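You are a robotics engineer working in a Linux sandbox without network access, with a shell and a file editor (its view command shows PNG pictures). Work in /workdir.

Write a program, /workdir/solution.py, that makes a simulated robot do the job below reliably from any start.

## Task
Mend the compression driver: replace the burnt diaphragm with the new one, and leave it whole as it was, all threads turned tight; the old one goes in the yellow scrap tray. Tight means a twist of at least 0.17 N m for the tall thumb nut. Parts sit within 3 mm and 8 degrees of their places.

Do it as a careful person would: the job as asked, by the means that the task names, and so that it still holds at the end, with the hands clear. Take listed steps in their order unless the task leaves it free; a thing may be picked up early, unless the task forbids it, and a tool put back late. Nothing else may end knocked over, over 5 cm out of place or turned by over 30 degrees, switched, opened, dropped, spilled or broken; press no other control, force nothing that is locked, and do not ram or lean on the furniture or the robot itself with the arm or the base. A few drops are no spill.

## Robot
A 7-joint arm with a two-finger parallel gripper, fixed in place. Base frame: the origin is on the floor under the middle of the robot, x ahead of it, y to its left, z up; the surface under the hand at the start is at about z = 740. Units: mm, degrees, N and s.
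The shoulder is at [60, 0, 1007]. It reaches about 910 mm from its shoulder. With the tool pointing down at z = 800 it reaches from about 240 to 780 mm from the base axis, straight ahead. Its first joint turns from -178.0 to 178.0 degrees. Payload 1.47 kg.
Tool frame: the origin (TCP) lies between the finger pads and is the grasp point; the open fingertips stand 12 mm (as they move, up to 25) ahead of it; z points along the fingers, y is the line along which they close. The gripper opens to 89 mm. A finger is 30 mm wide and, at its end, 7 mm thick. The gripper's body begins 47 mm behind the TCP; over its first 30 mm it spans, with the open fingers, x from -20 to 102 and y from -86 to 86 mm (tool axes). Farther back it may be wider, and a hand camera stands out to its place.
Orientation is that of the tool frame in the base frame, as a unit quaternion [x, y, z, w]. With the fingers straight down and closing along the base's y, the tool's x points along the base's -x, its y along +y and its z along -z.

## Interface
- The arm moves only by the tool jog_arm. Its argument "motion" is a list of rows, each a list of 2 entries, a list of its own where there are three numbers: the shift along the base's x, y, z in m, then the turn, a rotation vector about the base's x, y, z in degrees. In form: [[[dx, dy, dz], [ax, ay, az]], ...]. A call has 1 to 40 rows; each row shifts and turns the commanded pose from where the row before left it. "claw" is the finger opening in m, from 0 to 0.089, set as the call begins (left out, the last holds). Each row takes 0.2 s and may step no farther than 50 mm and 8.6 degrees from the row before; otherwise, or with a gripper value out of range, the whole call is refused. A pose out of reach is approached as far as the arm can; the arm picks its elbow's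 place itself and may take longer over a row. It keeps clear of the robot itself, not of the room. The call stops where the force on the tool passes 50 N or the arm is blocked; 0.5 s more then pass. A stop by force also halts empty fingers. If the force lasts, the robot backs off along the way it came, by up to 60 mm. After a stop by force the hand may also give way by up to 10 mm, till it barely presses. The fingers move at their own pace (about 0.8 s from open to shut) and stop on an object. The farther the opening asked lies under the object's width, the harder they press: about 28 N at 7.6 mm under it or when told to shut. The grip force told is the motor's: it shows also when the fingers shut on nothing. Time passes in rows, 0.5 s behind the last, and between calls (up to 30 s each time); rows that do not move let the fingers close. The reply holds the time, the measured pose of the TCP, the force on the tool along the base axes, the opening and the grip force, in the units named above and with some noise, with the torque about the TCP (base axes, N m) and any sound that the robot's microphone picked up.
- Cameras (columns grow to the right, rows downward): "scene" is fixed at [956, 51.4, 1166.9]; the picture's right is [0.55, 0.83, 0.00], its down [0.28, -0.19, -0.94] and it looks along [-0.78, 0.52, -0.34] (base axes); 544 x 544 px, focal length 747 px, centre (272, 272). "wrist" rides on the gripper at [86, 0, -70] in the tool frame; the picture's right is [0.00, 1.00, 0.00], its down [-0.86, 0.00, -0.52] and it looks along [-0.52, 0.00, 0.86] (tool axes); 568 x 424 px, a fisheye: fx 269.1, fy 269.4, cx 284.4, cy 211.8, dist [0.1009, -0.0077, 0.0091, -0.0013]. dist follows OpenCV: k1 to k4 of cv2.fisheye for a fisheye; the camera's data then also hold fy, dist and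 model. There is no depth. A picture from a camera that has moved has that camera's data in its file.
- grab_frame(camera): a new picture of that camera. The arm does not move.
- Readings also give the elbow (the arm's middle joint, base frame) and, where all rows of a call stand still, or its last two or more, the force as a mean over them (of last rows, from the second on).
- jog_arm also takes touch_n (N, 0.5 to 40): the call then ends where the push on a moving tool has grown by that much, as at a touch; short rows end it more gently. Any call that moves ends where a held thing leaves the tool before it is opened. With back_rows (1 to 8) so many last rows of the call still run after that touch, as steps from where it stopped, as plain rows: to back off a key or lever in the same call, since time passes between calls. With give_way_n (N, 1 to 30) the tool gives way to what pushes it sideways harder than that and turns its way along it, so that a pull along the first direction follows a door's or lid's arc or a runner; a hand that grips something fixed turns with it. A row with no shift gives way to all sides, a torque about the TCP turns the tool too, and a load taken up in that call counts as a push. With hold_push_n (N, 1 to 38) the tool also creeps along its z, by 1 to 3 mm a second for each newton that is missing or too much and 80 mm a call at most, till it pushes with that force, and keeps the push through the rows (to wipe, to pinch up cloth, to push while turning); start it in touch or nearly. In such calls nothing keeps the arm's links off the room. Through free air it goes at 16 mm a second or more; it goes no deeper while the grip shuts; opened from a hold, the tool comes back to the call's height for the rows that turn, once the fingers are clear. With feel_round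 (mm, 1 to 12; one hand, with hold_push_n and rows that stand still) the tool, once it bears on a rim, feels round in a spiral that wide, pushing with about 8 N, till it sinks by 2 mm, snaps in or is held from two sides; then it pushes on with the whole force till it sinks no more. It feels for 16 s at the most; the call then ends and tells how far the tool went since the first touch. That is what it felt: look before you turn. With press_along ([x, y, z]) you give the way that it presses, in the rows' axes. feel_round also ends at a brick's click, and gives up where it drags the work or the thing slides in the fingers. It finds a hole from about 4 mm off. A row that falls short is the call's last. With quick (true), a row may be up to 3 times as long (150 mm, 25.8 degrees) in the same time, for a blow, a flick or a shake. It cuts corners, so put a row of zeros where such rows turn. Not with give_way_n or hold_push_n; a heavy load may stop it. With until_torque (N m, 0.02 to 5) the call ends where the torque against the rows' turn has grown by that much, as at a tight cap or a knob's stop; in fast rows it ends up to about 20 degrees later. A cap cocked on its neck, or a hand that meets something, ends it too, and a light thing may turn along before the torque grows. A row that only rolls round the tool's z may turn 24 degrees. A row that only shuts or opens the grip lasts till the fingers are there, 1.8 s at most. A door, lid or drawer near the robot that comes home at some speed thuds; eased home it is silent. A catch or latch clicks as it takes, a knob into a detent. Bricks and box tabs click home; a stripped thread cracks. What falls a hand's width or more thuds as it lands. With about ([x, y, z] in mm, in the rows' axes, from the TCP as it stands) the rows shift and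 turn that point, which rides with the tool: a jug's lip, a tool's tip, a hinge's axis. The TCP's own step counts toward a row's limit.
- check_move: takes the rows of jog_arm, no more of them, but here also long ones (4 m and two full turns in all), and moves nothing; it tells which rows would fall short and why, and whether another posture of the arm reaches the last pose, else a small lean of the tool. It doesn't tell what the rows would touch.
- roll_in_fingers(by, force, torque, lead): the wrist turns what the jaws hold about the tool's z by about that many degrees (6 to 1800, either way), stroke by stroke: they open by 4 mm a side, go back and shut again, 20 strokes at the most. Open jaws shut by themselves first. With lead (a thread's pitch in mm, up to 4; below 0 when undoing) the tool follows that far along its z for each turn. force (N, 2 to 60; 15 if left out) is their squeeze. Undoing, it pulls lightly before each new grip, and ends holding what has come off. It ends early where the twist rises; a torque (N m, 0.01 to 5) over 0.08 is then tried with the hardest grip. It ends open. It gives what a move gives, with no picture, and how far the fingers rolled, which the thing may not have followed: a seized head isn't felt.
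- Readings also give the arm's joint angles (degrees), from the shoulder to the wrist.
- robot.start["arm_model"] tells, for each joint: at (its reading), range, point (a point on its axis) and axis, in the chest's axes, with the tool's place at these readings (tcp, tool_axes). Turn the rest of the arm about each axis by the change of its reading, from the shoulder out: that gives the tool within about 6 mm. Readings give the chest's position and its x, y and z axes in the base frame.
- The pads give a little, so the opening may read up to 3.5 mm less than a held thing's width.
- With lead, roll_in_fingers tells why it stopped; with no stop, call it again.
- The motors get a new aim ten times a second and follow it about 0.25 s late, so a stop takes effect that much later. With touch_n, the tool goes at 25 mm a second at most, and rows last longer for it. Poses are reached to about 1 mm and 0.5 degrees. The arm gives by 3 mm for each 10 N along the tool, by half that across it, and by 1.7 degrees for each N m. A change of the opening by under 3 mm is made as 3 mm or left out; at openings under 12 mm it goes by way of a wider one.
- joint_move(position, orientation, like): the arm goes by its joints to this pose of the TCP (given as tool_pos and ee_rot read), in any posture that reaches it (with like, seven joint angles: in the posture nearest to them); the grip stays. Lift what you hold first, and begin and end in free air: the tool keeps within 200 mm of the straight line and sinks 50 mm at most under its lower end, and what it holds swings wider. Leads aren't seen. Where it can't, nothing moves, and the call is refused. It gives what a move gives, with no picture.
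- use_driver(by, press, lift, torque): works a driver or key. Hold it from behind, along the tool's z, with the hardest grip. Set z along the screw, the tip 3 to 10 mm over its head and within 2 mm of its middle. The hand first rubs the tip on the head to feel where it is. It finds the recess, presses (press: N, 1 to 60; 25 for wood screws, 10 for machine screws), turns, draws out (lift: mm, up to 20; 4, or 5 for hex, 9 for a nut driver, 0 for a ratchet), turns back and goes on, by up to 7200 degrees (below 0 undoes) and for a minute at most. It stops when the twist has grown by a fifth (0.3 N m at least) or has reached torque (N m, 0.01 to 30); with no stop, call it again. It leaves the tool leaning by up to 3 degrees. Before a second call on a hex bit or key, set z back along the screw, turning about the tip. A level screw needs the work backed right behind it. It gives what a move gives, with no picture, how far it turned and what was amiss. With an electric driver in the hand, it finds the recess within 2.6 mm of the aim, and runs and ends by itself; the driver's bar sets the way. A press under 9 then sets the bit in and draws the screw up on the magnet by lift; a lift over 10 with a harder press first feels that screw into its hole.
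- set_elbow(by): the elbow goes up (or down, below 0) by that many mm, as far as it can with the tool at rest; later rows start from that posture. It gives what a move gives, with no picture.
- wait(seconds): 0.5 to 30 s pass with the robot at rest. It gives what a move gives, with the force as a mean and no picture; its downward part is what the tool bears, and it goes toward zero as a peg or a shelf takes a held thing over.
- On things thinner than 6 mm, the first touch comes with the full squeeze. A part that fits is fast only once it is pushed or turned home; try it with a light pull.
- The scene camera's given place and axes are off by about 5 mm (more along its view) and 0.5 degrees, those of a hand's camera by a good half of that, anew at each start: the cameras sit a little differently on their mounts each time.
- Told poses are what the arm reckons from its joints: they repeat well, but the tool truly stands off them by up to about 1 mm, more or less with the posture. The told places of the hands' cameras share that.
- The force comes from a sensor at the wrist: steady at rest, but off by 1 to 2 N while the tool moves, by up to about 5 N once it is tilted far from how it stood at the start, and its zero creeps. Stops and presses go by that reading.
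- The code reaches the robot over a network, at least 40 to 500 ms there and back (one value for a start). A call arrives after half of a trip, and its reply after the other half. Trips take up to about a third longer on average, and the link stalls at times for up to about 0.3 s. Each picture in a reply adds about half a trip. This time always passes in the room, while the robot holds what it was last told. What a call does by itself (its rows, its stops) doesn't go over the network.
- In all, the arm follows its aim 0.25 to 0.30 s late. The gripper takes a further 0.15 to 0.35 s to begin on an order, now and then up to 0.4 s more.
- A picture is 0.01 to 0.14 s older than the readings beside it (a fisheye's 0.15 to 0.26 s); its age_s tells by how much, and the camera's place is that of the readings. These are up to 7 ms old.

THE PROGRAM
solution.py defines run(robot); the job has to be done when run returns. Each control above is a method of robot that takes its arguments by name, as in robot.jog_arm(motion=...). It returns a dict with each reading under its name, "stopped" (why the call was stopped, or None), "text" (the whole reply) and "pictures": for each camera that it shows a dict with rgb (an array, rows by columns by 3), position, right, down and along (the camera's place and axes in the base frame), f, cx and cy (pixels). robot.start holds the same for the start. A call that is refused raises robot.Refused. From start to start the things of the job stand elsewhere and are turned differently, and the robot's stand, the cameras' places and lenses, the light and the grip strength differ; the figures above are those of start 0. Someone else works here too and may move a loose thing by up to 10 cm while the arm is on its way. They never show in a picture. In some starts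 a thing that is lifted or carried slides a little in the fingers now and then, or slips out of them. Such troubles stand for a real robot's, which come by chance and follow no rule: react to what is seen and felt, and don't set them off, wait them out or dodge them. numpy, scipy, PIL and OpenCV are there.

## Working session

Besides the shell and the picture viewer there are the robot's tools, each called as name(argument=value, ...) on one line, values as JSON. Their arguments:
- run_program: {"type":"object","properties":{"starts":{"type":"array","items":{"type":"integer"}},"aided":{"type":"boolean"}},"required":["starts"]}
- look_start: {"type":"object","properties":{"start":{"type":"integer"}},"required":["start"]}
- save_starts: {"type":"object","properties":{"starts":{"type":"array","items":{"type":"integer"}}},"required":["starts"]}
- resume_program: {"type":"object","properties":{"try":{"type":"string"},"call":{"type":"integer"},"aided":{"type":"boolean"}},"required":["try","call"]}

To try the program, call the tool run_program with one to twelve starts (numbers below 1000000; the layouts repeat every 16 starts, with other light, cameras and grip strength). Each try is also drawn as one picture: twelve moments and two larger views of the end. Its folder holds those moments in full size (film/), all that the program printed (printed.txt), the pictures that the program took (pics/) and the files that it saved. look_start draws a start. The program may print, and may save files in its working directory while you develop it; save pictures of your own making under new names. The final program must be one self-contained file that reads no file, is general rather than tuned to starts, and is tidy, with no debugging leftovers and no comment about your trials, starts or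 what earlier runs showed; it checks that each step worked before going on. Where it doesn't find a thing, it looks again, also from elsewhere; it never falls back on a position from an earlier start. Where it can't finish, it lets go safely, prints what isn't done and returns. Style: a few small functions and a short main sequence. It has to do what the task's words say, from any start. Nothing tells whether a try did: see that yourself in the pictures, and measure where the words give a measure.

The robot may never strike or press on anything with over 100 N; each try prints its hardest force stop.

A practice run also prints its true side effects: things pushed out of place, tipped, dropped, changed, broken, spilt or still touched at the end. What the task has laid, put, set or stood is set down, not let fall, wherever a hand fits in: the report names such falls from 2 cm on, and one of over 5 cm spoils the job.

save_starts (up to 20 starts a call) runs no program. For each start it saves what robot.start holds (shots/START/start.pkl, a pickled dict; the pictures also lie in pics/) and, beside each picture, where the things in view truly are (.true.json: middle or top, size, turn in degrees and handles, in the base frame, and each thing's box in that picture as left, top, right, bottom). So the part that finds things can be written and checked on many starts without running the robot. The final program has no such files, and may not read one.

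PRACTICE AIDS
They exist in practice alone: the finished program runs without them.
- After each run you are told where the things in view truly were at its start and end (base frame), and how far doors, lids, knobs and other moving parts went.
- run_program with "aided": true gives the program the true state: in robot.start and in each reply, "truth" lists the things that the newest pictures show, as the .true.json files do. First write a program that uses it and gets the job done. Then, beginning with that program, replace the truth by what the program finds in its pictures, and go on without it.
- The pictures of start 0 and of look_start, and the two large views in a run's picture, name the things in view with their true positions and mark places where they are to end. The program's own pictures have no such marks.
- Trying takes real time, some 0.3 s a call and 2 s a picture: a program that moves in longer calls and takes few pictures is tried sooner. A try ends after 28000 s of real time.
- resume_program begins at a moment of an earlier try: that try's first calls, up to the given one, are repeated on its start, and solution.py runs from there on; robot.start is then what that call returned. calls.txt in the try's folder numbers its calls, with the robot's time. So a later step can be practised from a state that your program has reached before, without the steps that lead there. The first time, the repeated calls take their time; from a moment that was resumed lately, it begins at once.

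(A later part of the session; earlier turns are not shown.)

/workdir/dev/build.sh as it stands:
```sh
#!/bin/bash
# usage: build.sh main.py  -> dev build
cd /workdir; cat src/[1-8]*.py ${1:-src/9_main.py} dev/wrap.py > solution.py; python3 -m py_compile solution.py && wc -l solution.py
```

```bash
cd /workdir && cat src/5_parts*
```

```text
# ---------------------------------------------------------------- finding loose parts

HEAD = 35.8 * UP                  # the middle of a nut's head
FALLEN_NUT = np.vstack([rim(41.9 * UP, 12.3, FAR), rim(41.6 * UP, 12.3, NEAR), rim(29.8 * UP, 12.3, NEAR),
                        rim(29.6 * UP, 12.3, BENEATH), rim(0 * UP, 6.3, NEAR), rim(0 * UP, 6.3, BENEATH),
                        flanks(31, 41, 12.3), flanks(2, 20, 6.3)])


def recognise(views, part, guess):
    """A part's exact pose from a close guess, and the share of its edges that fit."""
    pose, share = fit_part(views, part.outline, guess, [4, 4, 3, 6, 6, 0.01], reaches=(12, 8, 5, 3, 2))
    if part.marks is not None:
        pose = best_turn(views, part.marks, pose, np.arange(-part.period / 2, part.period / 2, 2))
        pose, share = fit_part(views, edges(part), pose, [4, 4, 3, 6, 6, 3], reaches=(3, 2, 2))
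    if tilt(pose) < 2.5 * part.wobble:
        level = upright(placed(pose, part.top * UP), pose[2], pose[5])
        level, level_share = fit_part(views, edges(part), level, [2, 2, 2, 0.01, 0.01, 2], reaches=(5, 3, 2))
        if tilt(pose) < part.wobble or level_share > share - 0.05:
            return level, level_share
    return pose, share


def lying(middle, way, lean=78, offset=HEAD):
    """The pose of a fallen part, leaning a given way, with a point of its axis at the middle."""
    pose = leaning(ORIGIN, lean, way, 0)
    return np.r_[middle - placed(pose, offset), pose[3:]]


def best_fit(fits):
    return max(fits, key=lambda fit: fit[1])


def recognise_fallen(views, p):
    """The same for a nut that lies on its side or stands on its head at a point."""
    views = [view.matte() for view in views]
    guesses = [(lying(p[:3] + 12 * UP, way), [5, 5, 5, 12, 12, 0.01]) for way in range(0, 360, 24)]
    guesses.append((lying(p[:3] + 6 * UP, 0, 179), [5, 5, 3, 0.01, 0.01, 0.01]))
    return best_fit(fit_part(views, FALLEN_NUT, guess, spread, reaches=(12, 8, 5, 3, 2)) for guess, spread in guesses)


def recognise_leaning(views, name, p, yaw):
    """The same for a diaphragm or the cover that leans on something, which its colour shows roughly first."""
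    part, colour = PARTS[kind(name)], LOOKS[kind(name)][0]
    circles = polar(part.radius + np.array([[-7], [-3], [4], [9]]), np.arange(0, 360, 12), 8.5)

    def mismatch(x):
        points = placed(np.r_[x, 0], circles)
        return sum(view.read(view.maps[colour] * view.free, points).mean(1) for view in views) @ [-1, -1, 1, 1]

    guesses = [leaning(p + part.radius * math.sin(math.radians(lean)) * UP, lean, way, 0)[:5]
               for lean, way in product((20, 55), range(0, 360, 60))]
    fits = sorted((descend(mismatch, guess, 12, 0.01) for guess in guesses), key=lambda fit: fit.fun)
    return best_fit(recognise(views, part, np.r_[fit.x[:3], steeper * fit.x[3:], yaw])
                    for fit, steeper in product(fits[:3], (1, 1.35)))


def centre(name, pose):
    return placed(pose, HEAD if kind(name) == "nut" else PARTS[kind(name)].top * UP)


def cylinder(pose, radius, height):
    return placed(pose, polar(radius, np.arange(0, 360, 15), [[0], [height]]).reshape(-1, 3))


def other_nuts(room, name):
    return [cylinder(room.places[nut], 14, 44) for nut in NUTS if nut != name and nut in room.places]


def sightings(room, name, views, near):
    """Rough poses of a part on the bench near a point or on the driver, the likeliest first."""
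    driver, lifts = room.places["driver"], np.array([-26, -14, 4] if name in NUTS else [0, 22])
    nuts, body = other_nuts(room, name), [cylinder(driver, 63, DRIVER_TOP)] * (name != "driver")
    found = spots(name, [view.without(nuts + body) for view in views], near, room.level + lifts, 200)
    if body and apart(driver, near) < 150:
        levels = room.level + DRIVER_TOP + lifts + 8 * (name in NUTS)
        found += spots(name, [view.without(nuts) for view in views], driver, levels, 52)
    found.sort(key=lambda sighting: -sighting[0])
    return [pose for _, pose in found if room.depth[0] < pose[:3] @ room.inward < room.depth[1] - 15]


def examine(room, name, views, rough, yaw):
    """The best fit of a part at a rough pose, however it lies, and the share of its edges that fit."""
    p, views = at(rough, room.floor(rough, but=name)), [view.without(other_nuts(room, name)) for view in views]
    fit = recognise(views, PARTS[kind(name)], upright(p, p[2], yaw))
    if fit[1] < 0.65 and name != "driver":
        fit = best_fit([fit, recognise_fallen(views, p) if name in NUTS else recognise_leaning(views, name, p, yaw)])
    face = placed(fit[0], polar(8, np.arange(0, 360, 45), 9))
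    if name == "new diaphragm" and np.mean([view.read(view.maps["red"], face) for view in views]) > 0.6:
        return lying(face.mean(0), heading(frame(fit[0])[:, 2]) + 180, min(180 - tilt(fit[0]), 179), 0 * UP), fit[1]
    return fit


def locate(room, name):
    """Finds a part exactly: where it was last known, else at each likely spot round about, also seen from high up."""
    part, last = PARTS[kind(name)], room.places[name]
    plan = [(45, 25), (55, 45)] if name in NUTS else [(50, 30), (60, 55), (50, 30)]
    views = room.look_round(centre(name, last), *plan)
    pose, share = recognise(views, part, last) if tilt(last) < 45 else (last, 0)
    seen, here, tried = list(views), centre(name, last), []
    for attempt in range(12):
        LOG("locate", name, "last", last[:3], "fit", pose, share)
        if share > (0.62 if attempt == 0 else 0.45 if tilt(pose) < 45 else 0.4) - attempt / 200:
            room.places[name] = pose
            return pose
        if attempt % 4 == 2:
            seen += room.look_round(here if attempt > 2 else centre(name, last), (190, 60), (190, 60), (190, 60))
        rough = next((pose for pose in sightings(room, name, seen, last)
                      if sum(apart(pose, old) < 20 for old in tried) <= attempt // 6), None)
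        if rough is None:
            continue
        tried.append(rough)
        if attempt or apart(rough, here) > 30:
            here = at(rough, room.floor(rough, but=name) + max(part.top, 1.4 * part.radius))
            views = room.look_round(here, (45, 30), (55, 55), (45, 30))
            seen += views
            rough = next((pose for pose in sightings(room, name, views, here) if apart(pose, here) < 25), rough)
        pose, share = examine(room, name, views, rough, last[5])
    raise Trouble("did not find the " + kind(name))


# ---------------------------------------------------------------- moving loose parts

SLACK = 11.0                      # how much wider than a part the fingers open

# A place for a part: the turn after which it fits again, the height of the pins it goes over, how near is near enough.
Goal = namedtuple("Goal", "pose period pins within")


def roominess(room, name, tools, width=None):
    """How much room, up to 1, the hand has at each of these poses round a part; easy headings count a little more."""
    width = width or room.arm.width or PARTS[kind(name)].width
    points = np.vstack([hand_points(width), hand_points(width + SLACK)])
    wrist = apart(np.array([placed(tool, 250 * UP) for tool in tools]), SHOULDER)
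    twist = abs(tools[:, 5] - bearing(tools[0]))
    limits = [room.clearance(tools, points) / (2.5 * MARGIN), room.space(tools, points, 0.3, but=name) / 8,
              (wrist - 170) / 40, (715 - wrist) / 25, (165 - twist - tilt(tools[0]) / 2) / 15]
    return np.minimum(np.min(limits, 0), 1) - (twist + abs(tools[:, 5] - room.arm.aim[5])) / 3000


def grips(name, pose):
    """The tool poses that hold a part from above."""
    position = placed(pose, PARTS[kind(name)].grip * UP)
    return np.array([np.r_[position, pose[3:5], yaw] for yaw in bearing(pose) + np.arange(-150, 151, 5.0)])


def placings(hold, goal):
    """The tool poses that put a part, held so, at its goal."""
    tools = np.array([carried(ORIGIN, hold, spun(goal.pose, angle)) for angle in range(0, 360, goal.period)])
    tools[:, 5] = bearing(goal.pose) + wrap(tools[:, 5] - bearing(goal.pose))
    return tools


def grab(room, name, tools, width, score):
    """Grips a part from the best tool pose that the hand gets to, and lifts it; tells whether it is held."""
    arm = room.arm
    for _ in range(3):
        tool, gap = tools[score.argmax()], width + (SLACK if score.max() > 0.2 else SLACK / 2)
        LOG("grab", name, tool, score.max())
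        above = np.r_[placed(tool, 24 * UP), tool[3:]]
        if room.travel(above, grip=gap):
            arm.settle(above)
            if arm.go(tool + arm.aim - above, step=3, touch_n=4):
                break
            arm.go(above)
        score = score - (abs(wrap(tools[:, 5] - tool[5], 180)) < 25) - (score == score.max())
    else:
        return False
    if not arm.grasp(width):
        arm.release(gap)
        arm.go(above)
        return False
    room.held, room.hold = name, carried(room.places.pop(name), arm.pose(), ORIGIN)
    arm.shift(20 * UP, step=3)
    return True


def take(room, name, goal):
    """Picks up a part so that the hand has room both here and at the goal; tells whether it is held."""
    pose = room.places[name]
    tools, later = grips(name, pose), grips(name, goal.pose)
    fits = abs(wrap(pose[5] + later[:, 5] - tools[:, 5, None] - goal.pose[5], goal.period)) < 2.6
    free, free_later = roominess(room, name, tools), np.where(fits, roominess(room, name, later), -9).max(1)
    return grab(room, name, tools, PARTS[kind(name)].width, np.minimum(free, free_later) + 0.2 * (free + free_later))


def check_hold(room):
    """Sees how the held part lies in the fingers, where it may have slid."""
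    part, view, tool = room.load(), room.look(), room.arm.pose()
    view, model = (view.matte(), FALLEN_NUT) if tilt(room.hold) > 20 and room.held in NUTS else (view, edges(part))
    pose, share = fit_part([view], model, carried(room.hold, ORIGIN, tool), [3, 0.5, 3, 1, 5, 3], facing=tool[5])
    LOG("hold", room.held, room.hold, "->", carried(pose, tool, ORIGIN), share)
    if tilt(carried(pose, tool, ORIGIN)) < part.wobble:
        pose[3:5] = tool[3:5]
        pose, share = fit_part([view], model, pose, [2, 0.5, 2, 0.01, 0.01, 2], reaches=(3, 2), facing=tool[5])
        LOG("    square", carried(pose, tool, ORIGIN), share)
    if share > 0.4:
        room.hold = carried(pose, tool, ORIGIN)


def approach(room, pose, pins, doubt=2.7):
    """Brings the held part down at a pose until it bears; tells how far over that pose it stopped."""
    arm = room.arm
    if not room.travel(raised(carried(ORIGIN, room.hold, pose), pins + 14)):
        return math.inf
    check_hold(room)
    tool = carried(ORIGIN, room.hold, pose)
    if arm.go(raised(tool, pins + 4), step=4, touch_n=3):
        arm.settle(raised(tool, pins + 4))
        arm.touch_down(tool[2] - 6)
    if pins and arm.pos[2] > tool[2] + doubt:
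        arm.feel_round()
    LOG("approach", room.held, arm.pos - tool[:3])
    return arm.pos[2] - tool[2]


def let_go(room):
    """Opens the fingers and lifts them clear of the part."""
    arm = room.arm
    room.places[room.held] = carried(room.hold, ORIGIN, arm.pose())
    arm.release(arm.width + SLACK)
    arm.go(np.r_[placed(arm.aim, 26 * UP), arm.aim[3:]], step=10)


def set_down(room, goal):
    """Sets the held part down at its goal, turned so that the hand has most room; tells whether it got there."""
    tools = placings(room.hold, goal)
    pose = carried(room.hold, ORIGIN, tools[roominess(room, room.held, tools).argmax()])
    for _ in range(2):
        if approach(room, pose, goal.pins) < np.clip(0.6 * goal.within, 3.5, 18):
            let_go(room)
            return True
        room.arm.shift((goal.pins + 5) * UP, step=3)
    return False


def make_room(room, name):
    """Takes away one of the nuts that wait next to a part; tells whether it did."""
    middle = centre(name, room.places[name])
    for distance, nut in sorted((apart(room.places[nut], middle), nut) for nut in NUTS if nut != name):
        if distance < PARTS[kind(name)].radius + 45 and not is_at_stud(room, nut) and tilt(locate(room, nut)) < 30:
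            goal = free_place(room, nut, room.places[nut])
            if take(room, nut, goal):
                set_down(room, goal)
                return True
    return False


def has_arrived(pose, goal):
    return (apart(pose, goal.pose) < goal.within and abs(pose[2] - goal.pose[2]) < np.clip(goal.within / 2, 2.5, 15)
            and tilt(pose) < max(4, goal.within) and abs(wrap(pose[5] - goal.pose[5], goal.period)) < 5)


def move(room, name, find_goal, lift=take, put=set_down):
    """Brings a part to its goal and sees that it is there; picks it up again if it slips or sits badly."""
    goal = find_goal(room, name)
    for _ in range(12):
        pose = locate(room, name)
        if has_arrived(pose, goal):
            return
        try:
            if tilt(pose) > 30 and name != "cover":
                stand_up(room, name)
            elif lift(room, name, goal):
                for _ in range(3):
                    if put(room, goal):
                        break
                    goal = find_goal(room, name)
            else:
                make_room(room, name)
            if room.load() and not set_down(room, free_place(room, room.held)):
                break
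        except Slipped:
            print("the", kind(room.held), "slipped from the fingers")
            fallen = carried(room.hold, ORIGIN, room.arm.pose())
            room.places[room.held] = upright(fallen, room.floor(fallen) + PARTS[kind(room.held)].radius, fallen[5])
            room.arm.shift(40 * UP)
    raise Trouble("could not bring the " + kind(name) + " to its place")


# ---------------------------------------------------------------- where the parts go

def free_place(room, name, near=None):
    """A bare patch of the job's own stretch of the bench, near a point or else near the driver."""
    near, along = room.places["driver"] if near is None else near, np.cross(UP, room.inward)
    stretch = [room.places[thing][:3] @ along for thing in ("plate", "driver", "tray")]
    posts, radius, best = room.posts(but=name)[1:], PARTS[kind(name)].radius, None
    for attempt in range(5):
        ground, wood, _ = mosaic(room.overview, "wood", near, room.level, 420, 6)
        bare = 6 * cv2.distanceTransform(cv2.medianBlur((wood > 0.5).astype(np.uint8), 3), cv2.DIST_L2, 5).ravel()
        ground = ground.reshape(-1, 3)
        if best is not None and bare[best] > radius + 8 - 3 * attempt:
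            return Goal(upright(ground[best], room.level, 0), 5, 0, 30)
        space = np.minimum(bare, (apart(ground[:, None], posts) - posts[:, 3]).min(1))
        score = np.minimum(space, radius + 50) - 5 * np.maximum(radius + 5 - space, 0) - apart(ground, near) / 15
        score -= np.maximum(abs(apart(ground, SHOULDER) - 470) - 150, 0)
        score -= np.maximum(abs(ground @ along - (min(stretch) + max(stretch)) / 2) - np.ptp(stretch) / 2 - 25, 0)
        tools = ((k, upright(ground[k], room.level + 45, bearing(ground[k]) + 90)) for k in np.argsort(-score))
        best = next(k for k, tool in tools if room.clearance([tool], hand_points(60)) > 20)
        LOG("free", ground[best], space[best])
        room.overview += room.look_round(ground[best], (100, 60))
    raise Trouble("found no bare place on the bench")


def tray_floor(room, name):
    """The middle of the scrap tray, as it stands now."""
    for _ in range(4):
        tray = room.places["tray"]
        seen = spot("tray", room.look_round(tray[:3], (130, 70), (130, 70)), tray, room.level, 170)
        LOG("tray", seen)
        if seen is not None and apart(seen, tray) < 30:
            room.places["tray"] = seen
            return Goal(upright(seen, room.level + TRAY_FLOOR, 0), 5, 0, 45)
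        if seen is None:
            seen = spot("tray", overlook(room, bearing(tray)), tray, room.level, 250)
        room.places["tray"] = tray if seen is None else seen
    raise Trouble("did not find the scrap tray")


def diaphragm_seat(room, name):
    """The place between the two locating pins of the open driver."""
    driver = locate(room, "driver")
    room.places["driver"] = driver = upright(driver, room.level, driver[5])
    views = room.look_round(driver[:3] + DRIVER_TOP * UP, (50, 35), (50, 45))
    seat = raised(best_turn(views, LOCATING_PINS, driver, [0, 90]), DRIVER_TOP)
    LOG("seat", seat)
    return Goal(seat, 180, 6, 2.2)


def cover_seat(room, name):
    """The cover's place on the studs, turned as it was at first."""
    return Goal(raised(room.places["driver"], DRIVER_TOP), 360, 17, 2.5)
```

```bash
cd /workdir && cat src/6_nuts* src/7_fallen* src/9_main* dev/wrap.py
```

```text
# ---------------------------------------------------------------- thumb nuts

PITCH, THREAD = 0.8, 5.0          # the thread's pitch and length
SNUG, TIGHT, ENOUGH = 0.12, 0.24, 0.2             # twists in N m: seated, aimed at, and still safely tight


def sweep(room, nut):
    """The widest span of headings over which the hand can turn a nut."""
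    yaws = bearing(nut) + np.arange(-144, 145, 4.0)
    clear = room.clearance([upright(nut, nut[2] + NUT.grip, yaw) for yaw in yaws], hand_points(NUT.width + SLACK))
    for margin, steps in ((2 * MARGIN, 40), (1.4 * MARGIN, 25), (MARGIN, 15), (MARGIN / 2, 10)):
        ends = np.flatnonzero(np.diff(np.r_[0, clear > margin, 0])).reshape(-1, 2)
        if len(ends) and np.ptp(ends, axis=1).max() > steps:
            first, last = ends[np.ptp(ends, axis=1).argmax()]
            return yaws[first], yaws[last - 1]
    raise Trouble("the hand has no room to turn a nut")


def straddle(room, axis, yaw):
    """Lowers the open fingers round the head of a nut on the driver; tells whether they got there."""
    tool = upright(axis, axis[2], yaw)
    if room.travel(raised(tool, 20), grip=NUT.width + SLACK) and room.arm.go(tool, step=4, touch_n=6):
        return True
    room.arm.go(raised(tool, 20))
    return False


def swing(arm, axis, yaw):
    """Opens the fingers and brings them round a nut's axis to a heading."""
    arm.width = None
    arm.go(upright(axis, axis[2], arm.aim[5]), upright(axis, axis[2], yaw), grip=NUT.width + SLACK - 2)


def stroke(room, axis, start, end, **options):
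    """Turns a nut from one heading to another; tells how far, and where its axis is felt to be."""
    arm, seated = room.arm, room.level + FLANGE_TOP + NUT.grip
    swing(arm, axis, start)
    arm.go(upright(axis, axis[2], end), grip=NUT.width - SQUEEZE, rest=2, **options)
    if arm.gap < NUT.width - 4:
        raise Trouble("the fingers missed a nut")
    turned = arm.aim[5] - start
    height = np.clip(axis[2] + PITCH * turned / 360, seated, seated + THREAD)
    return abs(turned), at(axis[:2] + np.clip(0.15 * arm.force[:2], -0.8, 0.8), height)


def is_on_thread(arm):
    """Pulls lightly at the held nut."""
    start = arm.pos[2]
    for _ in range(10):
        arm.shift(1.5 * UP, rest=2)
        if arm.pos[2] > start + 2 or arm.force[2] < -4:
            break
    return arm.pos[2] < start + 2


def is_at_stud(room, name):
    studs = placed(room.places["driver"], STUDS)
    return name in room.places and apart(centre(name, room.places[name]), studs).min() < 10


def unscrew(room, name, goal):
    """Takes a nut, turning it off its stud if it is on one; tells whether it is held."""
    arm, nut = room.arm, room.places[name]
    if not is_at_stud(room, name):
        return take(room, name, goal)
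    (low, high), out = sweep(room, nut), np.clip(nut[2] - room.level - FLANGE_TOP - 1, 0, THREAD)
    axis, total = at(centre(name, nut), room.level + FLANGE_TOP + out + NUT.grip), 360 * out / PITCH
    if not straddle(room, axis, (low + high) / 2):
        return False
    while total < 2 * 360 * THREAD / PITCH:
        turned, axis = stroke(room, axis, low, high)
        total += turned
        if total > 0.8 * 360 * THREAD / PITCH and not is_on_thread(arm):
            LOG("off", name, total, "axis", axis, "seen", nut, "stud", placed(room.places["driver"], STUDS)[NUTS.index(name)])
            arm.width, room.held, room.hold = NUT.width, name, np.r_[-NUT.grip * UP, 0, 0, 0]
            del room.places[name]
            arm.shift(14 * UP, step=3)
            return True
    raise Trouble("a nut did not come off")


def start_thread(room, stud, yaw):
    """Sets the held nut on a stud and turns it under a light push; tells whether the thread took."""
    arm = room.arm
    over = approach(room, upright(stud, stud[2] + THREAD, yaw + room.hold[5]), 4, doubt=2.0)
    if over == math.inf:
        return False
    nut = raised(carried(room.hold, ORIGIN, arm.aim), -3)
    arm.go(*[carried(ORIGIN, room.hold, spun(nut, -angle)) for angle in (0, 30, 60)], rest=2)
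    LOG("start", over, arm.pos, arm.force)
    if is_on_thread(arm):
        return True
    arm.shift(10 * UP, step=3)
    return False


def screw_on(room, goal):
    """Starts the held nut on its stud and runs it down until it is snug; tells whether the thread took."""
    arm, (low, high) = room.arm, sweep(room, goal.pose)
    if not any(start_thread(room, goal.pose, high) for _ in range(2)):
        return False
    room.places[room.held] = nut = upright(placed(arm.pose(), room.hold[:3] + HEAD), goal.pose[2], 0)
    axis, total, stops = at(nut, nut[2] + THREAD + NUT.grip), 0, 0
    while total < 1.5 * 360 * THREAD / PITCH and stops < 3:
        turned, axis = stroke(room, axis, high, low, until_torque=SNUG)
        total, stops = total + turned, stops + 1 if arm.stopped else 0
        if stops and total > 0.85 * 360 * THREAD / PITCH:
            break
    LOG("on", room.held, total, stops, "axis", axis, "goal", goal.pose)
    arm.release(NUT.width + SLACK)
    arm.shift(26 * UP, step=10)
    return True


def twist_on(arm, axis, start, end):
    """Turns a nut in small steps until it takes the full twist; tells the most that it bore at two of them."""
    swing(arm, axis, start)
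    zero, twists = np.mean([arm.rest() for _ in range(3)]), [0, 0]
    arm.go(grip=0, rest=2)
    for yaw in np.arange(start - 4, end, -4.0):
        arm.go(upright(axis, axis[2], yaw))
        twists = sorted(twists + [arm.twist - zero])
        if twists[-2] >= TIGHT:
            break
    LOG("tight nut 0", zero, np.array(twists))
    return twists[-2]


def tighten(room, name):
    """Turns a snug nut on until it is tight."""
    arm, nut = room.arm, own_stud(room, name).pose
    (low, high), axis = sweep(room, nut), at(nut, nut[2] + NUT.grip)
    if not straddle(room, axis, high):
        raise Trouble("the fingers did not get round a nut")
    for _ in range(8):
        twist = twist_on(arm, axis, high, max(low, high - 110))
        if twist >= ENOUGH:
            break
    arm.release(NUT.width + SLACK)
    arm.shift(26 * UP, step=10)
    if twist < ENOUGH:
        raise Trouble("a nut did not get tight")
    print(f"{name} is tight at {twist:.2f} N m")


def parking_pin(room, name):
    """The pin of the plate on which a nut waits; a place on the bench if the hand has no room there."""
    pin = upright(placed(room.places["plate"], PINS[NUTS.index(name)]), room.level + PLATE_TOP, 0)
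    return Goal(pin, 5, 12, 6) if roominess(room, name, grips(name, pin)).max() > 0.3 else free_place(room, name, pin)


def own_stud(room, name):
    """The place on the cover that a nut came from, seen anew, for the driver creeps a little while nuts are turned."""
    driver, heads = room.places["driver"], [head for nut, head in zip(NUTS, SEATED_HEADS) if is_at_stud(room, nut)]
    views = room.look_round(driver[:3] + KNOB_TOP * UP, (55, 25), (65, 45))
    model = np.vstack([shifted(edges(COVER), DRIVER_TOP * UP), *heads])
    fit, share = fit_part(views, model, driver, [4, 4, 0.3, 0.01, 0.01, 3], reaches=(12, 8, 5, 3, 2))
    LOG("follow", fit - driver, share)
    if share > 0.45:
        room.places["driver"] = driver = upright(fit, room.level, fit[5])
    return Goal(upright(placed(driver, STUDS[NUTS.index(name)]), room.level + FLANGE_TOP, 0), 5, 4, 6)


# ---------------------------------------------------------------- a fallen nut or diaphragm

MOST_LEAN = 52.0                  # how far the hand can lean either way just over the bench


def side_grips(room, name, pose, leans, rolls=(0,), shift=0):
    """The tool poses that hold a fallen part across its round side.

    The hand leans the way that the part does, is rolled round it and shifted along it.
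    """
    pivot, tools = placed(pose, HEAD if name in NUTS else 4.5 * UP), []
    pivot[2] = max(pivot[2], room.floor(pivot, but=name) + 12)
    ways = range(0, 360, 30) if tilt(pose) > 160 else [heading(frame(pose)[:, 2])]
    for way, lean, roll in product(ways, leans, rolls):
        slant = spin(way)[:2, :2] @ [roll, lean]
        position = placed(np.r_[pivot, slant, way], np.array([shift or -6 * np.sign(lean), 0, 20]))
        tools += [np.r_[position, slant, bearing(pivot) + wrap(yaw - bearing(pivot))] for yaw in (way, way + 180)]
    return np.array(tools)


def end_grips(room, name, pose):
    """The tool poses that hold a lying nut by its two ends, also off its middle and leaning to either side."""
    middle, way = placed(pose, NUT.top / 2 * UP), heading(frame(pose)[:, 2]) + 90
    height, tools = max(pose[2] - 2, room.floor(middle, but=name) + 3) + fingertip(NUT.top), []
    for (shift, lean), yaw in product([(0, 0), (8, 0), (-8, 0), (14, 0), (-14, 0), (18, 10), (-18, -10)], (0, 180)):
        position = at(middle + polar(shift, way), height + abs(lean) / 4)
        tools.append(leaning(position, lean, way, bearing(middle) + wrap(way + yaw - bearing(middle))))
    return np.array(tools)


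def fallen_grips(room, name, pose):
    """The ways to hold a fallen part, best first: the tool poses, the width held, and how much room each pose has."""
    half, width = min(tilt(pose) / 2, MOST_LEAN if name in NUTS else 62), PARTS[kind(name)].width
    ways = [(side_grips(room, name, pose, [half, half - 8, min(half + 8, 62)]), width),
            (side_grips(room, name, pose, [0, 20, -20], [0, 12, -12]), width)]
    if name in NUTS and 60 < tilt(pose) < 120:
        ways += [(side_grips(room, name, pose, [0], [0, 12, -12], -12), width), (end_grips(room, name, pose), NUT.top)]
    return [(tools, width, roominess(room, name, tools, width) - np.linspace(0, 0.15, len(tools)))
            for tools, width in ways]


def resting_places(room, name, place):
    """The held part's poses at a place, the roomiest first.

    They are upright if the hand can lean that far, else tipped so that the part lies better.
    """
    slant, way = tilt(room.hold), heading(frame(room.hold)[:, 2])
    lean = slant if slant < MOST_LEAN else 0 if slant > 150 else np.clip(slant - 100 * (name in NUTS), 0, MOST_LEAN)
    goals = []
    for yaw in range(0, 360, 20):
        tool = leaning(ORIGIN, -lean, way + yaw, yaw)
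        tool[:3] = place[:3] - at(placed(tool, room.hold[:3]), placed(tool, room.body(room.arm.gap))[:, 2].min() - 2)
        goals.append(Goal(carried(room.hold, ORIGIN, tool), 360, 0, 30))

    def room_now_and_next(goal):
        regrips = side_grips(room, name, goal.pose, [40]) if lean < slant else grips(name, goal.pose)
        return min(roominess(room, name, placings(room.hold, goal)).max(), roominess(room, name, regrips).max())

    return sorted(goals, key=room_now_and_next, reverse=True)


def stand_up(room, name):
    """Turns a fallen part toward upright on a bare place.

    The hand leans one way to grip it and the other way to set it down. Where room is short, the part is only moved.
    """
    pose = room.places[name]
    place, ways = free_place(room, name, pose).pose, fallen_grips(room, name, pose)
    LOG("stand_up", pose, np.array([way[2].max() for way in ways]))
    if not any(way[2].max() > 0.3 and grab(room, name, *way) for way in ways):
        tools, width, score = max(ways, key=lambda way: way[2].max())
        if make_room(room, name) or score.max() < -1 or not grab(room, name, tools, width, score):
            return
    for goal in resting_places(room, name, place)[:12:2]:
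        if set_down(room, goal):
            return


# ---------------------------------------------------------------- the job

def withdraw(room):
    """Sets down whatever the hand still holds and lifts the hand clear."""
    arm = room.arm
    if arm.width:
        with suppress(Exception):
            set_down(room, free_place(room, room.held))
    if arm.width:
        arm.width = None
        arm.touch_down(room.level + 15)
    arm.release(max(arm.gap + SLACK, 40))
    arm.go(upright(arm.aim, max(arm.aim[2], room.level + 220), arm.aim[5]), step=20)


def run(robot):
    room = Room(Arm(robot))
    near_first, crosswise = [NUTS[k] for k in (0, 1, 3, 2)], [NUTS[k] for k in (0, 2, 1, 3)]
    steps = [("find the things", survey), ("find the driver", calibrate), ("find the plate", find_plate),
             *[("take off " + nut, move, nut, parking_pin, unscrew) for nut in near_first],
             ("take off the cover", move, "cover", free_place),
             ("scrap the burnt diaphragm", move, "burnt diaphragm", tray_floor),
             ("see that it lies in the tray", move, "burnt diaphragm", tray_floor),
             ("put in the new diaphragm", move, "new diaphragm", diaphragm_seat),
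             ("put the cover back", move, "cover", cover_seat),
             *[("screw on " + nut, move, nut, own_stud, unscrew, screw_on) for nut in near_first[::-1]],
             *[("tighten " + nut, tighten, nut) for nut in crosswise]]
    for done, (_, step, *arguments) in enumerate(steps):
        try:
            LOG("=====", _, room.arm.reply["time_s"], save(room, "room%02d.pkl" % done) or "")
            step(room, *arguments)
        except Exception as trouble:
            LOG(traceback.format_exc())
            print(f"stopped: {trouble}; not done:", ", ".join(step[0] for step in steps[done:]))
            break
    else:
        print("the driver is mended")
    withdraw(room)

# ---- development wrapper
import pickle, time, traceback
np.set_printoptions(precision=2, suppress=True, linewidth=220)
_log = open("log.txt", "w")
def LOG(*a):
    print("##", *[np.round(x, 2) if isinstance(x, (float, np.ndarray)) else x for x in a], file=_log, flush=True)
class Spy:
    def __init__(self, robot):
        self.robot, self.start, self.Refused, self.n, self.last = robot, robot.start, robot.Refused, 0, robot.start
    def __getattr__(self, name):
        def call(**kw):
            if self.n > 2500: raise SystemError("too many calls")
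            r = getattr(self.robot, name)(**kw); self.n += 1
            if name == "grab_frame":
                pickle.dump((r, {k: v for k, v in self.last.items() if k != "pictures"}), open("v%03d.pkl" % self.n, "wb"))
                print(self.n, "picture", [(t["name"][:7], t["centre"], t.get("yaw"), t.get("tilt")) for t in r.get("truth", []) if "centre" in t and t["name"][:4] in ("comp","new ","driv","tall","burn")] or "", file=_log, flush=True)
            elif name == "check_move":
                if "fall short" in r["text"]: print(self.n, "check", len(kw["motion"]), r["text"][:200].replace("\n", " "), file=_log, flush=True)
            elif "tool_pos" in r:
                self.last = r
                R = Rotation.from_quat(r["ee_rot"]).as_matrix()
                m = np.array(kw["motion"]).sum(0) if "motion" in kw else np.zeros((2, 3))
                extra = [l for l in r["text"].split("\n") if l.split(":")[0] not in ("time_s","tool_pos","ee_rot","ft_force","mean force","moment","finger_gap","finger_force","joint angles","stops so far","elbow","chest position","chest axes") and not l.startswith(("joints allow","stopped"))]
                print(self.n, r["time_s"], name[:4], np.round(m[0]*1000,1).tolist(), round(m[1][2]), {k: v for k, v in kw.items() if k != "motion"} or "", "->", r["tool_pos"], "%.1f" % heading(R[:, 0]), "F", r.get("mean force", r["ft_force"]), "M", r["moment"], "g", r["finger_gap"], r["finger_force"], "j", r["joint angles"][2], r["joint angles"][6], (r["stopped"] or "")[:70], extra or "", file=_log, flush=True)
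            return r
        return call
_run = run
def run(robot):
    try:
        _run(Spy(robot))
    except Exception:
        traceback.print_exc(file=_log); _log.flush(); print('CRASHED', traceback.format_exc()[-250:])
def save(room, name="room.pkl"):
    pickle.dump({k: v for k, v in vars(room).items() if k not in ("arm",)} | {"overview": [(v.picture, v.tool_pos, v.tool_axes, 89) for v in room.overview] if name in ("room.pkl", "room03.pkl") else []}, open(name, "wb"))
def restore(robot, path):
    room = Room(Arm(robot)); d = pickle.load(open("/workdir/runs/" + path, "rb"))
    if isinstance(d, tuple): d = dict(zip(("mount", "level", "places", "leaflet", "wall", "wood"), d))
    if not d["overview"] and path[-10:-6] == "room": d["overview"] = pickle.load(open("/workdir/runs/" + path[:-6] + "03.pkl", "rb"))["overview"]
    vars(room).update(d); room.overview = [View(*a, room.mount) for a in room.overview]
    for v in room.overview: room.prepare(v)
    if room.depth is None: find_edges(room)
    if room.arm.reply["finger_force"] > 10 and room.arm.gap > 5: room.arm.width = room.arm.gap
    return room
```

```bash
cd /workdir && cp -r src src_034 && dev/build.sh dev/e18.py
```

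```text
1579 solution.py
```

run_program(starts=[5,8,11,1,3,7,12,14], aided=true)

```text
start 5: the program ran to its end; ended at 2411 s after 1275 calls; force stops 0; side effects: none; picture: runs/034_start5/film.png
truly, at the start (base frame, mm): compression driver middle [213.0, 492.0, 773.0], turned -8.0 degrees; new diaphragm middle [29.0, 507.0, 755.0], turned -130.0 degrees; driver cover middle [213.0, 492.0, 809.0], turned -8.0 degrees; tall thumb nut middle [176.0, 464.0, 819.0], turned -8.0 degrees; tall thumb nut middle [241.0, 455.0, 819.0], turned -8.0 degrees; tall thumb nut middle [251.0, 520.0, 819.0], turned -8.0 degrees; tall thumb nut middle [185.0, 529.0, 819.0], turned -8.0 degrees; yellow scrap tray top [340.0, 649.0, 744.0], turned 82.0 degrees; scrap tray middle [340.0, 649.0, 754.0], turned 82.0 degrees
truly, at the end (base frame, mm): compression driver middle [218.0, 492.0, 773.0], turned -11.0 degrees; new diaphragm middle [43.0, 484.0, 748.0], turned -131.0 degrees; driver cover middle [217.0, 492.0, 809.0], turned -11.0 degrees; tall thumb nut middle [-102.0, 559.0, 769.0], turned -38.0 degrees; tall thumb nut middle [-102.0, 505.0, 769.0], turned 4.0 degrees; tall thumb nut middle [257.0, 518.0, 819.0], turned -104.0 degrees; tall thumb nut middle [-48.0, 560.0, 769.0], turned 24.0 degrees; yellow scrap tray top [340.0, 649.0, 744.0], turned 82.0 degrees; scrap tray middle [340.0, 649.0, 754.0], turned 82.0 degrees; leaflet middle [-19.0, 720.0, 873.0], turned 2.0 degrees
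truly, parts that move: electric cross screwdriver shaft turns from 0 (shut) to 360 (open) degrees: -0 at the start, -0 to -0 on the way, -0 at the end; way bar (green end pushed in: it drives in; red: o slides from -5 (shut) to 5 (open) mm: 5 at the start, 5 to 5 on the way, 5 at the end
the nut slipped from the fingers
nut 3 is tight at 0.25 N m
all ok

start 8: the program ran to its end; ended at 905 s after 414 calls; force stops 0; side effects: none; picture: runs/034_start8/film.png
truly, at the start (base frame, mm): compression driver middle [330.0, -279.0, 773.0], turned -80.0 degrees; new diaphragm middle [347.0, -19.0, 754.0], turned 133.0 degrees; driver cover middle [330.0, -279.0, 809.0], turned -80.0 degrees; tall thumb nut middle [292.0, -252.0, 819.0], turned -80.0 degrees; tall thumb nut middle [303.0, -317.0, 819.0], turned -80.0 degrees; tall thumb nut middle [368.0, -306.0, 819.0], turned -80.0 degrees; tall thumb nut middle [357.0, -241.0, 819.0], turned -80.0 degrees; yellow scrap tray top [372.0, -455.0, 744.0], turned -90.0 degrees; scrap tray middle [372.0, -455.0, 754.0], turned -90.0 degrees
truly, at the end (base frame, mm): compression driver middle [330.0, -279.0, 773.0], turned -81.0 degrees; new diaphragm middle [347.0, -19.0, 754.0], turned 133.0 degrees; driver cover middle [330.0, -279.0, 809.0], turned -81.0 degrees; tall thumb nut middle [346.0, -149.0, 761.0], turned -6.0 degrees; tall thumb nut middle [318.0, 69.0, 758.0], turned -85.0 degrees; tall thumb nut middle [360.0, 47.0, 769.0], turned 4.0 degrees; tall thumb nut middle [359.0, 102.0, 769.0], turned -6.0 degrees; leaflet middle [508.0, 37.0, 873.0], turned -89.0 degrees
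truly, parts that move: way bar (green end pushed in: it drives in; red: o slides from -5 (shut) to 5 (open) mm: 5 at the start, 5 to 5 on the way, 5 at the end; electric cross screwdriver shaft turns from 0 (shut) to 360 (open) degrees: -0 at the start, -0 to -0 on the way, -0 at the end
15 the hand has no room to look

start 11: the program ran to its end; ended at 2133 s after 1294 calls; force stops 0; side effects: none; picture: runs/034_start11/film.png
truly, at the start (base frame, mm): compression driver middle [293.0, 479.0, 773.0], turned -20.0 degrees; new diaphragm middle [157.0, 416.0, 748.0], turned -92.0 degrees; driver cover middle [293.0, 479.0, 809.0], turned -20.0 degrees; tall thumb nut middle [251.0, 459.0, 819.0], turned -20.0 degrees; tall thumb nut middle [313.0, 436.0, 819.0], turned -20.0 degrees; tall thumb nut middle [336.0, 498.0, 819.0], turned -20.0 degrees; tall thumb nut middle [274.0, 521.0, 819.0], turned -20.0 degrees; yellow scrap tray top [505.0, 422.0, 744.0], turned 0.0 degrees; leaflet middle [-12.0, 595.0, 873.0], turned 1.0 degrees
truly, at the end (base frame, mm): compression driver middle [293.0, 478.0, 773.0], turned -20.0 degrees; new diaphragm middle [157.0, 416.0, 748.0], turned -92.0 degrees; driver cover middle [292.0, 478.0, 809.0], turned -20.0 degrees; tall thumb nut middle [-52.0, 354.0, 769.0], turned -161.0 degrees; tall thumb nut middle [3.0, 355.0, 769.0], turned -66.0 degrees; tall thumb nut middle [336.0, 498.0, 819.0], turned 12.0 degrees; tall thumb nut middle [-52.0, 410.0, 769.0], turned 73.0 degrees; yellow scrap tray top [505.0, 422.0, 744.0], turned 0.0 degrees; scrap tray middle [505.0, 422.0, 754.0], turned 0.0 degrees; leaflet middle [-12.0, 595.0, 873.0], turned 1.0 degrees
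truly, parts that move: way bar (green end pushed in: it drives in; red: o slides from -5 (shut) to 5 (open) mm: 5 at the start, 5 to 5 on the way, 5 at the end; electric cross screwdriver shaft turns from 0 (shut) to 360 (open) degrees: -0 at the start, -0 to -0 on the way, -0 at the end
the nut slipped from the fingers
the nut slipped from the fingers
nut 3 is tight at 0.28 N m
all ok

start 1: the program ran to its end; ended at 1821 s after 909 calls; force stops 0; side effects: none; picture: runs/034_start1/film.png
truly, at the start (base frame, mm): compression driver middle [152.0, 519.0, 773.0], turned 53.0 degrees; new diaphragm middle [-74.0, 483.0, 748.0], turned 60.0 degrees; driver cover middle [152.0, 519.0, 809.0], turned 53.0 degrees; tall thumb nut middle [158.0, 473.0, 819.0], turned 53.0 degrees; tall thumb nut middle [198.0, 526.0, 819.0], turned 53.0 degrees; tall thumb nut middle [145.0, 565.0, 819.0], turned 53.0 degrees; tall thumb nut middle [105.0, 513.0, 819.0], turned 53.0 degrees; yellow scrap tray top [355.0, 572.0, 744.0], turned 0.0 degrees; leaflet middle [-164.0, 737.0, 873.0], turned 2.0 degrees; electric cross screwdriver shaft middle [-517.0, 450.0, 795.0], turned to -0.0 degrees (shut 0.0, open 360.0); woofer screw middle [-495.0, 329.0, 756.0], turned 180.0 degrees
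truly, at the end (base frame, mm): compression driver middle [152.0, 519.0, 773.0], turned 53.0 degrees; new diaphragm middle [-74.0, 483.0, 748.0], turned 60.0 degrees; driver cover middle [152.0, 519.0, 809.0], turned 53.0 degrees; tall thumb nut middle [198.0, 525.0, 819.0], turned -72.0 degrees; yellow scrap tray top [355.0, 572.0, 744.0], turned 0.0 degrees; scrap tray middle [355.0, 572.0, 754.0], turned 0.0 degrees; leaflet middle [-164.0, 737.0, 873.0], turned 2.0 degrees
truly, parts that move: electric cross screwdriver shaft turns from 0 (shut) to 360 (open) degrees: -0 at the start, -0 to -0 on the way, -0 at the end
the nut slipped from the fingers
the nut slipped from the fingers
the nut slipped from the fingers
nut 3 is tight at 0.24 N m
all ok

start 3: the program ran to its end; ended at 1218 s after 584 calls; force stops 0; side effects: none; picture: runs/034_start3/film.png
truly, at the start (base frame, mm): compression driver middle [315.0, -311.0, 773.0], turned -82.0 degrees; new diaphragm middle [381.0, 13.0, 754.0], turned -179.0 degrees; driver cover middle [315.0, -311.0, 809.0], turned -82.0 degrees; tall thumb nut middle [278.0, -283.0, 819.0], turned -82.0 degrees; tall thumb nut middle [287.0, -348.0, 819.0], turned -82.0 degrees; tall thumb nut middle [353.0, -339.0, 819.0], turned -82.0 degrees; tall thumb nut middle [343.0, -274.0, 819.0], turned -82.0 degrees; yellow scrap tray top [511.0, -261.0, 744.0], turned 176.0 degrees
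truly, at the end (base frame, mm): compression driver middle [315.0, -311.0, 773.0], turned -82.0 degrees; new diaphragm middle [381.0, 13.0, 754.0], turned -179.0 degrees; driver cover middle [315.0, -311.0, 809.0], turned -82.0 degrees; tall thumb nut middle [305.0, 103.0, 769.0], turned 2.0 degrees; tall thumb nut middle [287.0, -348.0, 819.0], turned 21.0 degrees; tall thumb nut middle [360.0, 47.0, 769.0], turned -21.0 degrees; tall thumb nut middle [359.0, 102.0, 769.0], turned 16.0 degrees; yellow scrap tray top [511.0, -261.0, 744.0], turned 176.0 degrees; scrap tray middle [511.0, -261.0, 754.0], turned 176.0 degrees; nylon clamp washer middle [285.0, -775.0, 744.0], turned 90.0 degrees
truly, parts that move: electric cross screwdriver shaft turns from 0 (shut) to 360 (open) degrees: -0 at the start, -0 to -0 on the way, -0 at the end; way bar (green end pushed in: it drives in; red: o slides from -5 (shut) to 5 (open) mm: 5 at the start, 5 to 5 on the way, 5 at the end
nut 3 is tight at 0.25 N m
all ok

start 7: the program ran to its end; ended at 1507 s after 851 calls; force stops 0; side effects: none; picture: runs/034_start7/film.png
truly, at the start (base frame, mm): compression driver middle [220.0, 564.0, 773.0], turned -18.0 degrees; new diaphragm middle [-55.0, 374.0, 753.0], turned 0.0 degrees; driver cover middle [220.0, 564.0, 809.0], turned -18.0 degrees; tall thumb nut middle [178.0, 543.0, 819.0], turned -18.0 degrees; tall thumb nut middle [241.0, 522.0, 819.0], turned -18.0 degrees; tall thumb nut middle [261.0, 585.0, 819.0], turned -18.0 degrees; tall thumb nut middle [199.0, 606.0, 819.0], turned -18.0 degrees; yellow scrap tray top [405.0, 472.0, 744.0], turned 0.0 degrees; scrap tray middle [405.0, 472.0, 754.0], turned 0.0 degrees
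truly, at the end (base frame, mm): compression driver middle [220.0, 564.0, 773.0], turned -19.0 degrees; new diaphragm middle [-55.0, 374.0, 753.0], turned 0.0 degrees; driver cover middle [219.0, 563.0, 809.0], turned -19.0 degrees; tall thumb nut middle [-152.0, 405.0, 769.0], turned 45.0 degrees; tall thumb nut middle [-97.0, 404.0, 769.0], turned 25.0 degrees; tall thumb nut middle [261.0, 585.0, 819.0], turned 109.0 degrees; tall thumb nut middle [-152.0, 460.0, 769.0], turned 33.0 degrees; yellow scrap tray top [405.0, 472.0, 744.0], turned 0.0 degrees; scrap tray middle [405.0, 472.0, 754.0], turned 0.0 degrees; leaflet middle [-119.0, 590.0, 873.0], turned 0.0 degrees
truly, parts that move: way bar (green end pushed in: it drives in; red: o slides from -5 (shut) to 5 (open) mm: 5 at the start, 5 to 5 on the way, 5 at the end; electric cross screwdriver shaft turns from 0 (shut) to 360 (open) degrees: -0 at the start, -0 to -0 on the way, -0 at the end
nut 3 is tight at 0.24 N m
all ok

start 12: the program ran to its end; ended at 1966 s after 1143 calls; force stops 0; side effects: none; picture: runs/034_start12/film.png
truly, at the start (base frame, mm): compression driver middle [233.0, 604.0, 773.0], turned 18.0 degrees; new diaphragm middle [124.0, 466.0, 748.0], turned 180.0 degrees; driver cover middle [233.0, 604.0, 809.0], turned 18.0 degrees; tall thumb nut middle [212.0, 563.0, 819.0], turned 18.0 degrees; tall thumb nut middle [275.0, 583.0, 819.0], turned 18.0 degrees; tall thumb nut middle [255.0, 646.0, 819.0], turned 18.0 degrees; tall thumb nut middle [192.0, 626.0, 819.0], turned 18.0 degrees; yellow scrap tray top [405.0, 472.0, 744.0], turned 0.0 degrees; leaflet middle [-85.0, 622.0, 873.0], turned 0.0 degrees; electric cross screwdriver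 middle [-467.0, 349.0, 899.0], turned 0.0 degrees; way bar (green end pushed in: it drives in; red: o middle [-467.0, 344.0, 848.0], slid to 5.0 (shut -5.0, open 5.0)
truly, at the end (base frame, mm): compression driver middle [233.0, 605.0, 773.0], turned 18.0 degrees; new diaphragm middle [124.0, 466.0, 748.0], turned 180.0 degrees; driver cover middle [233.0, 604.0, 809.0], turned 18.0 degrees; tall thumb nut middle [-153.0, 405.0, 769.0], turned -24.0 degrees; tall thumb nut middle [-98.0, 405.0, 769.0], turned 57.0 degrees; tall thumb nut middle [255.0, 646.0, 819.0], turned 33.0 degrees; tall thumb nut middle [-156.0, 459.0, 770.0], turned 73.0 degrees; yellow scrap tray top [405.0, 472.0, 744.0], turned 0.0 degrees; scrap tray middle [405.0, 472.0, 754.0], turned 0.0 degrees; leaflet middle [-85.0, 622.0, 873.0], turned 0.0 degrees
truly, parts that move: way bar (green end pushed in: it drives in; red: o slides from -5 (shut) to 5 (open) mm: 5 at the start, 5 to 5 on the way, 5 at the end; electric cross screwdriver shaft turns from 0 (shut) to 360 (open) degrees: -0 at the start, -0 to -0 on the way, -0 at the end
nut 3 is tight at 0.25 N m
all ok

start 14: the program ran to its end; ended at 202 s after 97 calls; force stops 1, the hardest at 50 N; side effects: none; picture: runs/034_start14/film.png
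truly, at the start (base frame, mm): compression driver middle [318.0, 463.0, 773.0], turned -22.0 degrees; new diaphragm middle [58.0, 314.0, 748.0], turned 34.0 degrees; driver cover middle [318.0, 463.0, 809.0], turned -22.0 degrees; tall thumb nut middle [275.0, 444.0, 819.0], turned -22.0 degrees; tall thumb nut middle [336.0, 420.0, 819.0], turned -22.0 degrees; tall thumb nut middle [360.0, 481.0, 819.0], turned -22.0 degrees; tall thumb nut middle [299.0, 506.0, 819.0], turned -22.0 degrees; yellow scrap tray top [505.0, 422.0, 744.0], turned 0.0 degrees; scrap tray middle [505.0, 422.0, 754.0], turned 0.0 degrees
truly, at the end (base frame, mm): compression driver middle [318.0, 463.0, 773.0], turned -22.0 degrees; new diaphragm middle [58.0, 314.0, 748.0], turned 34.0 degrees; driver cover middle [318.0, 463.0, 809.0], turned -22.0 degrees; tall thumb nut middle [86.0, 416.0, 752.0], turned 57.0 degrees; tall thumb nut middle [336.0, 420.0, 819.0], turned -22.0 degrees; tall thumb nut middle [360.0, 481.0, 819.0], turned -22.0 degrees; tall thumb nut middle [299.0, 506.0, 819.0], turned -22.0 degrees; yellow scrap tray top [505.0, 422.0, 744.0], turned 0.0 degrees; leaflet middle [8.0, 557.0, 873.0], turned 1.0 degrees; scrap tray middle [505.0, 422.0, 754.0], turned 0.0 degrees
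10 the hand met something on its way
```

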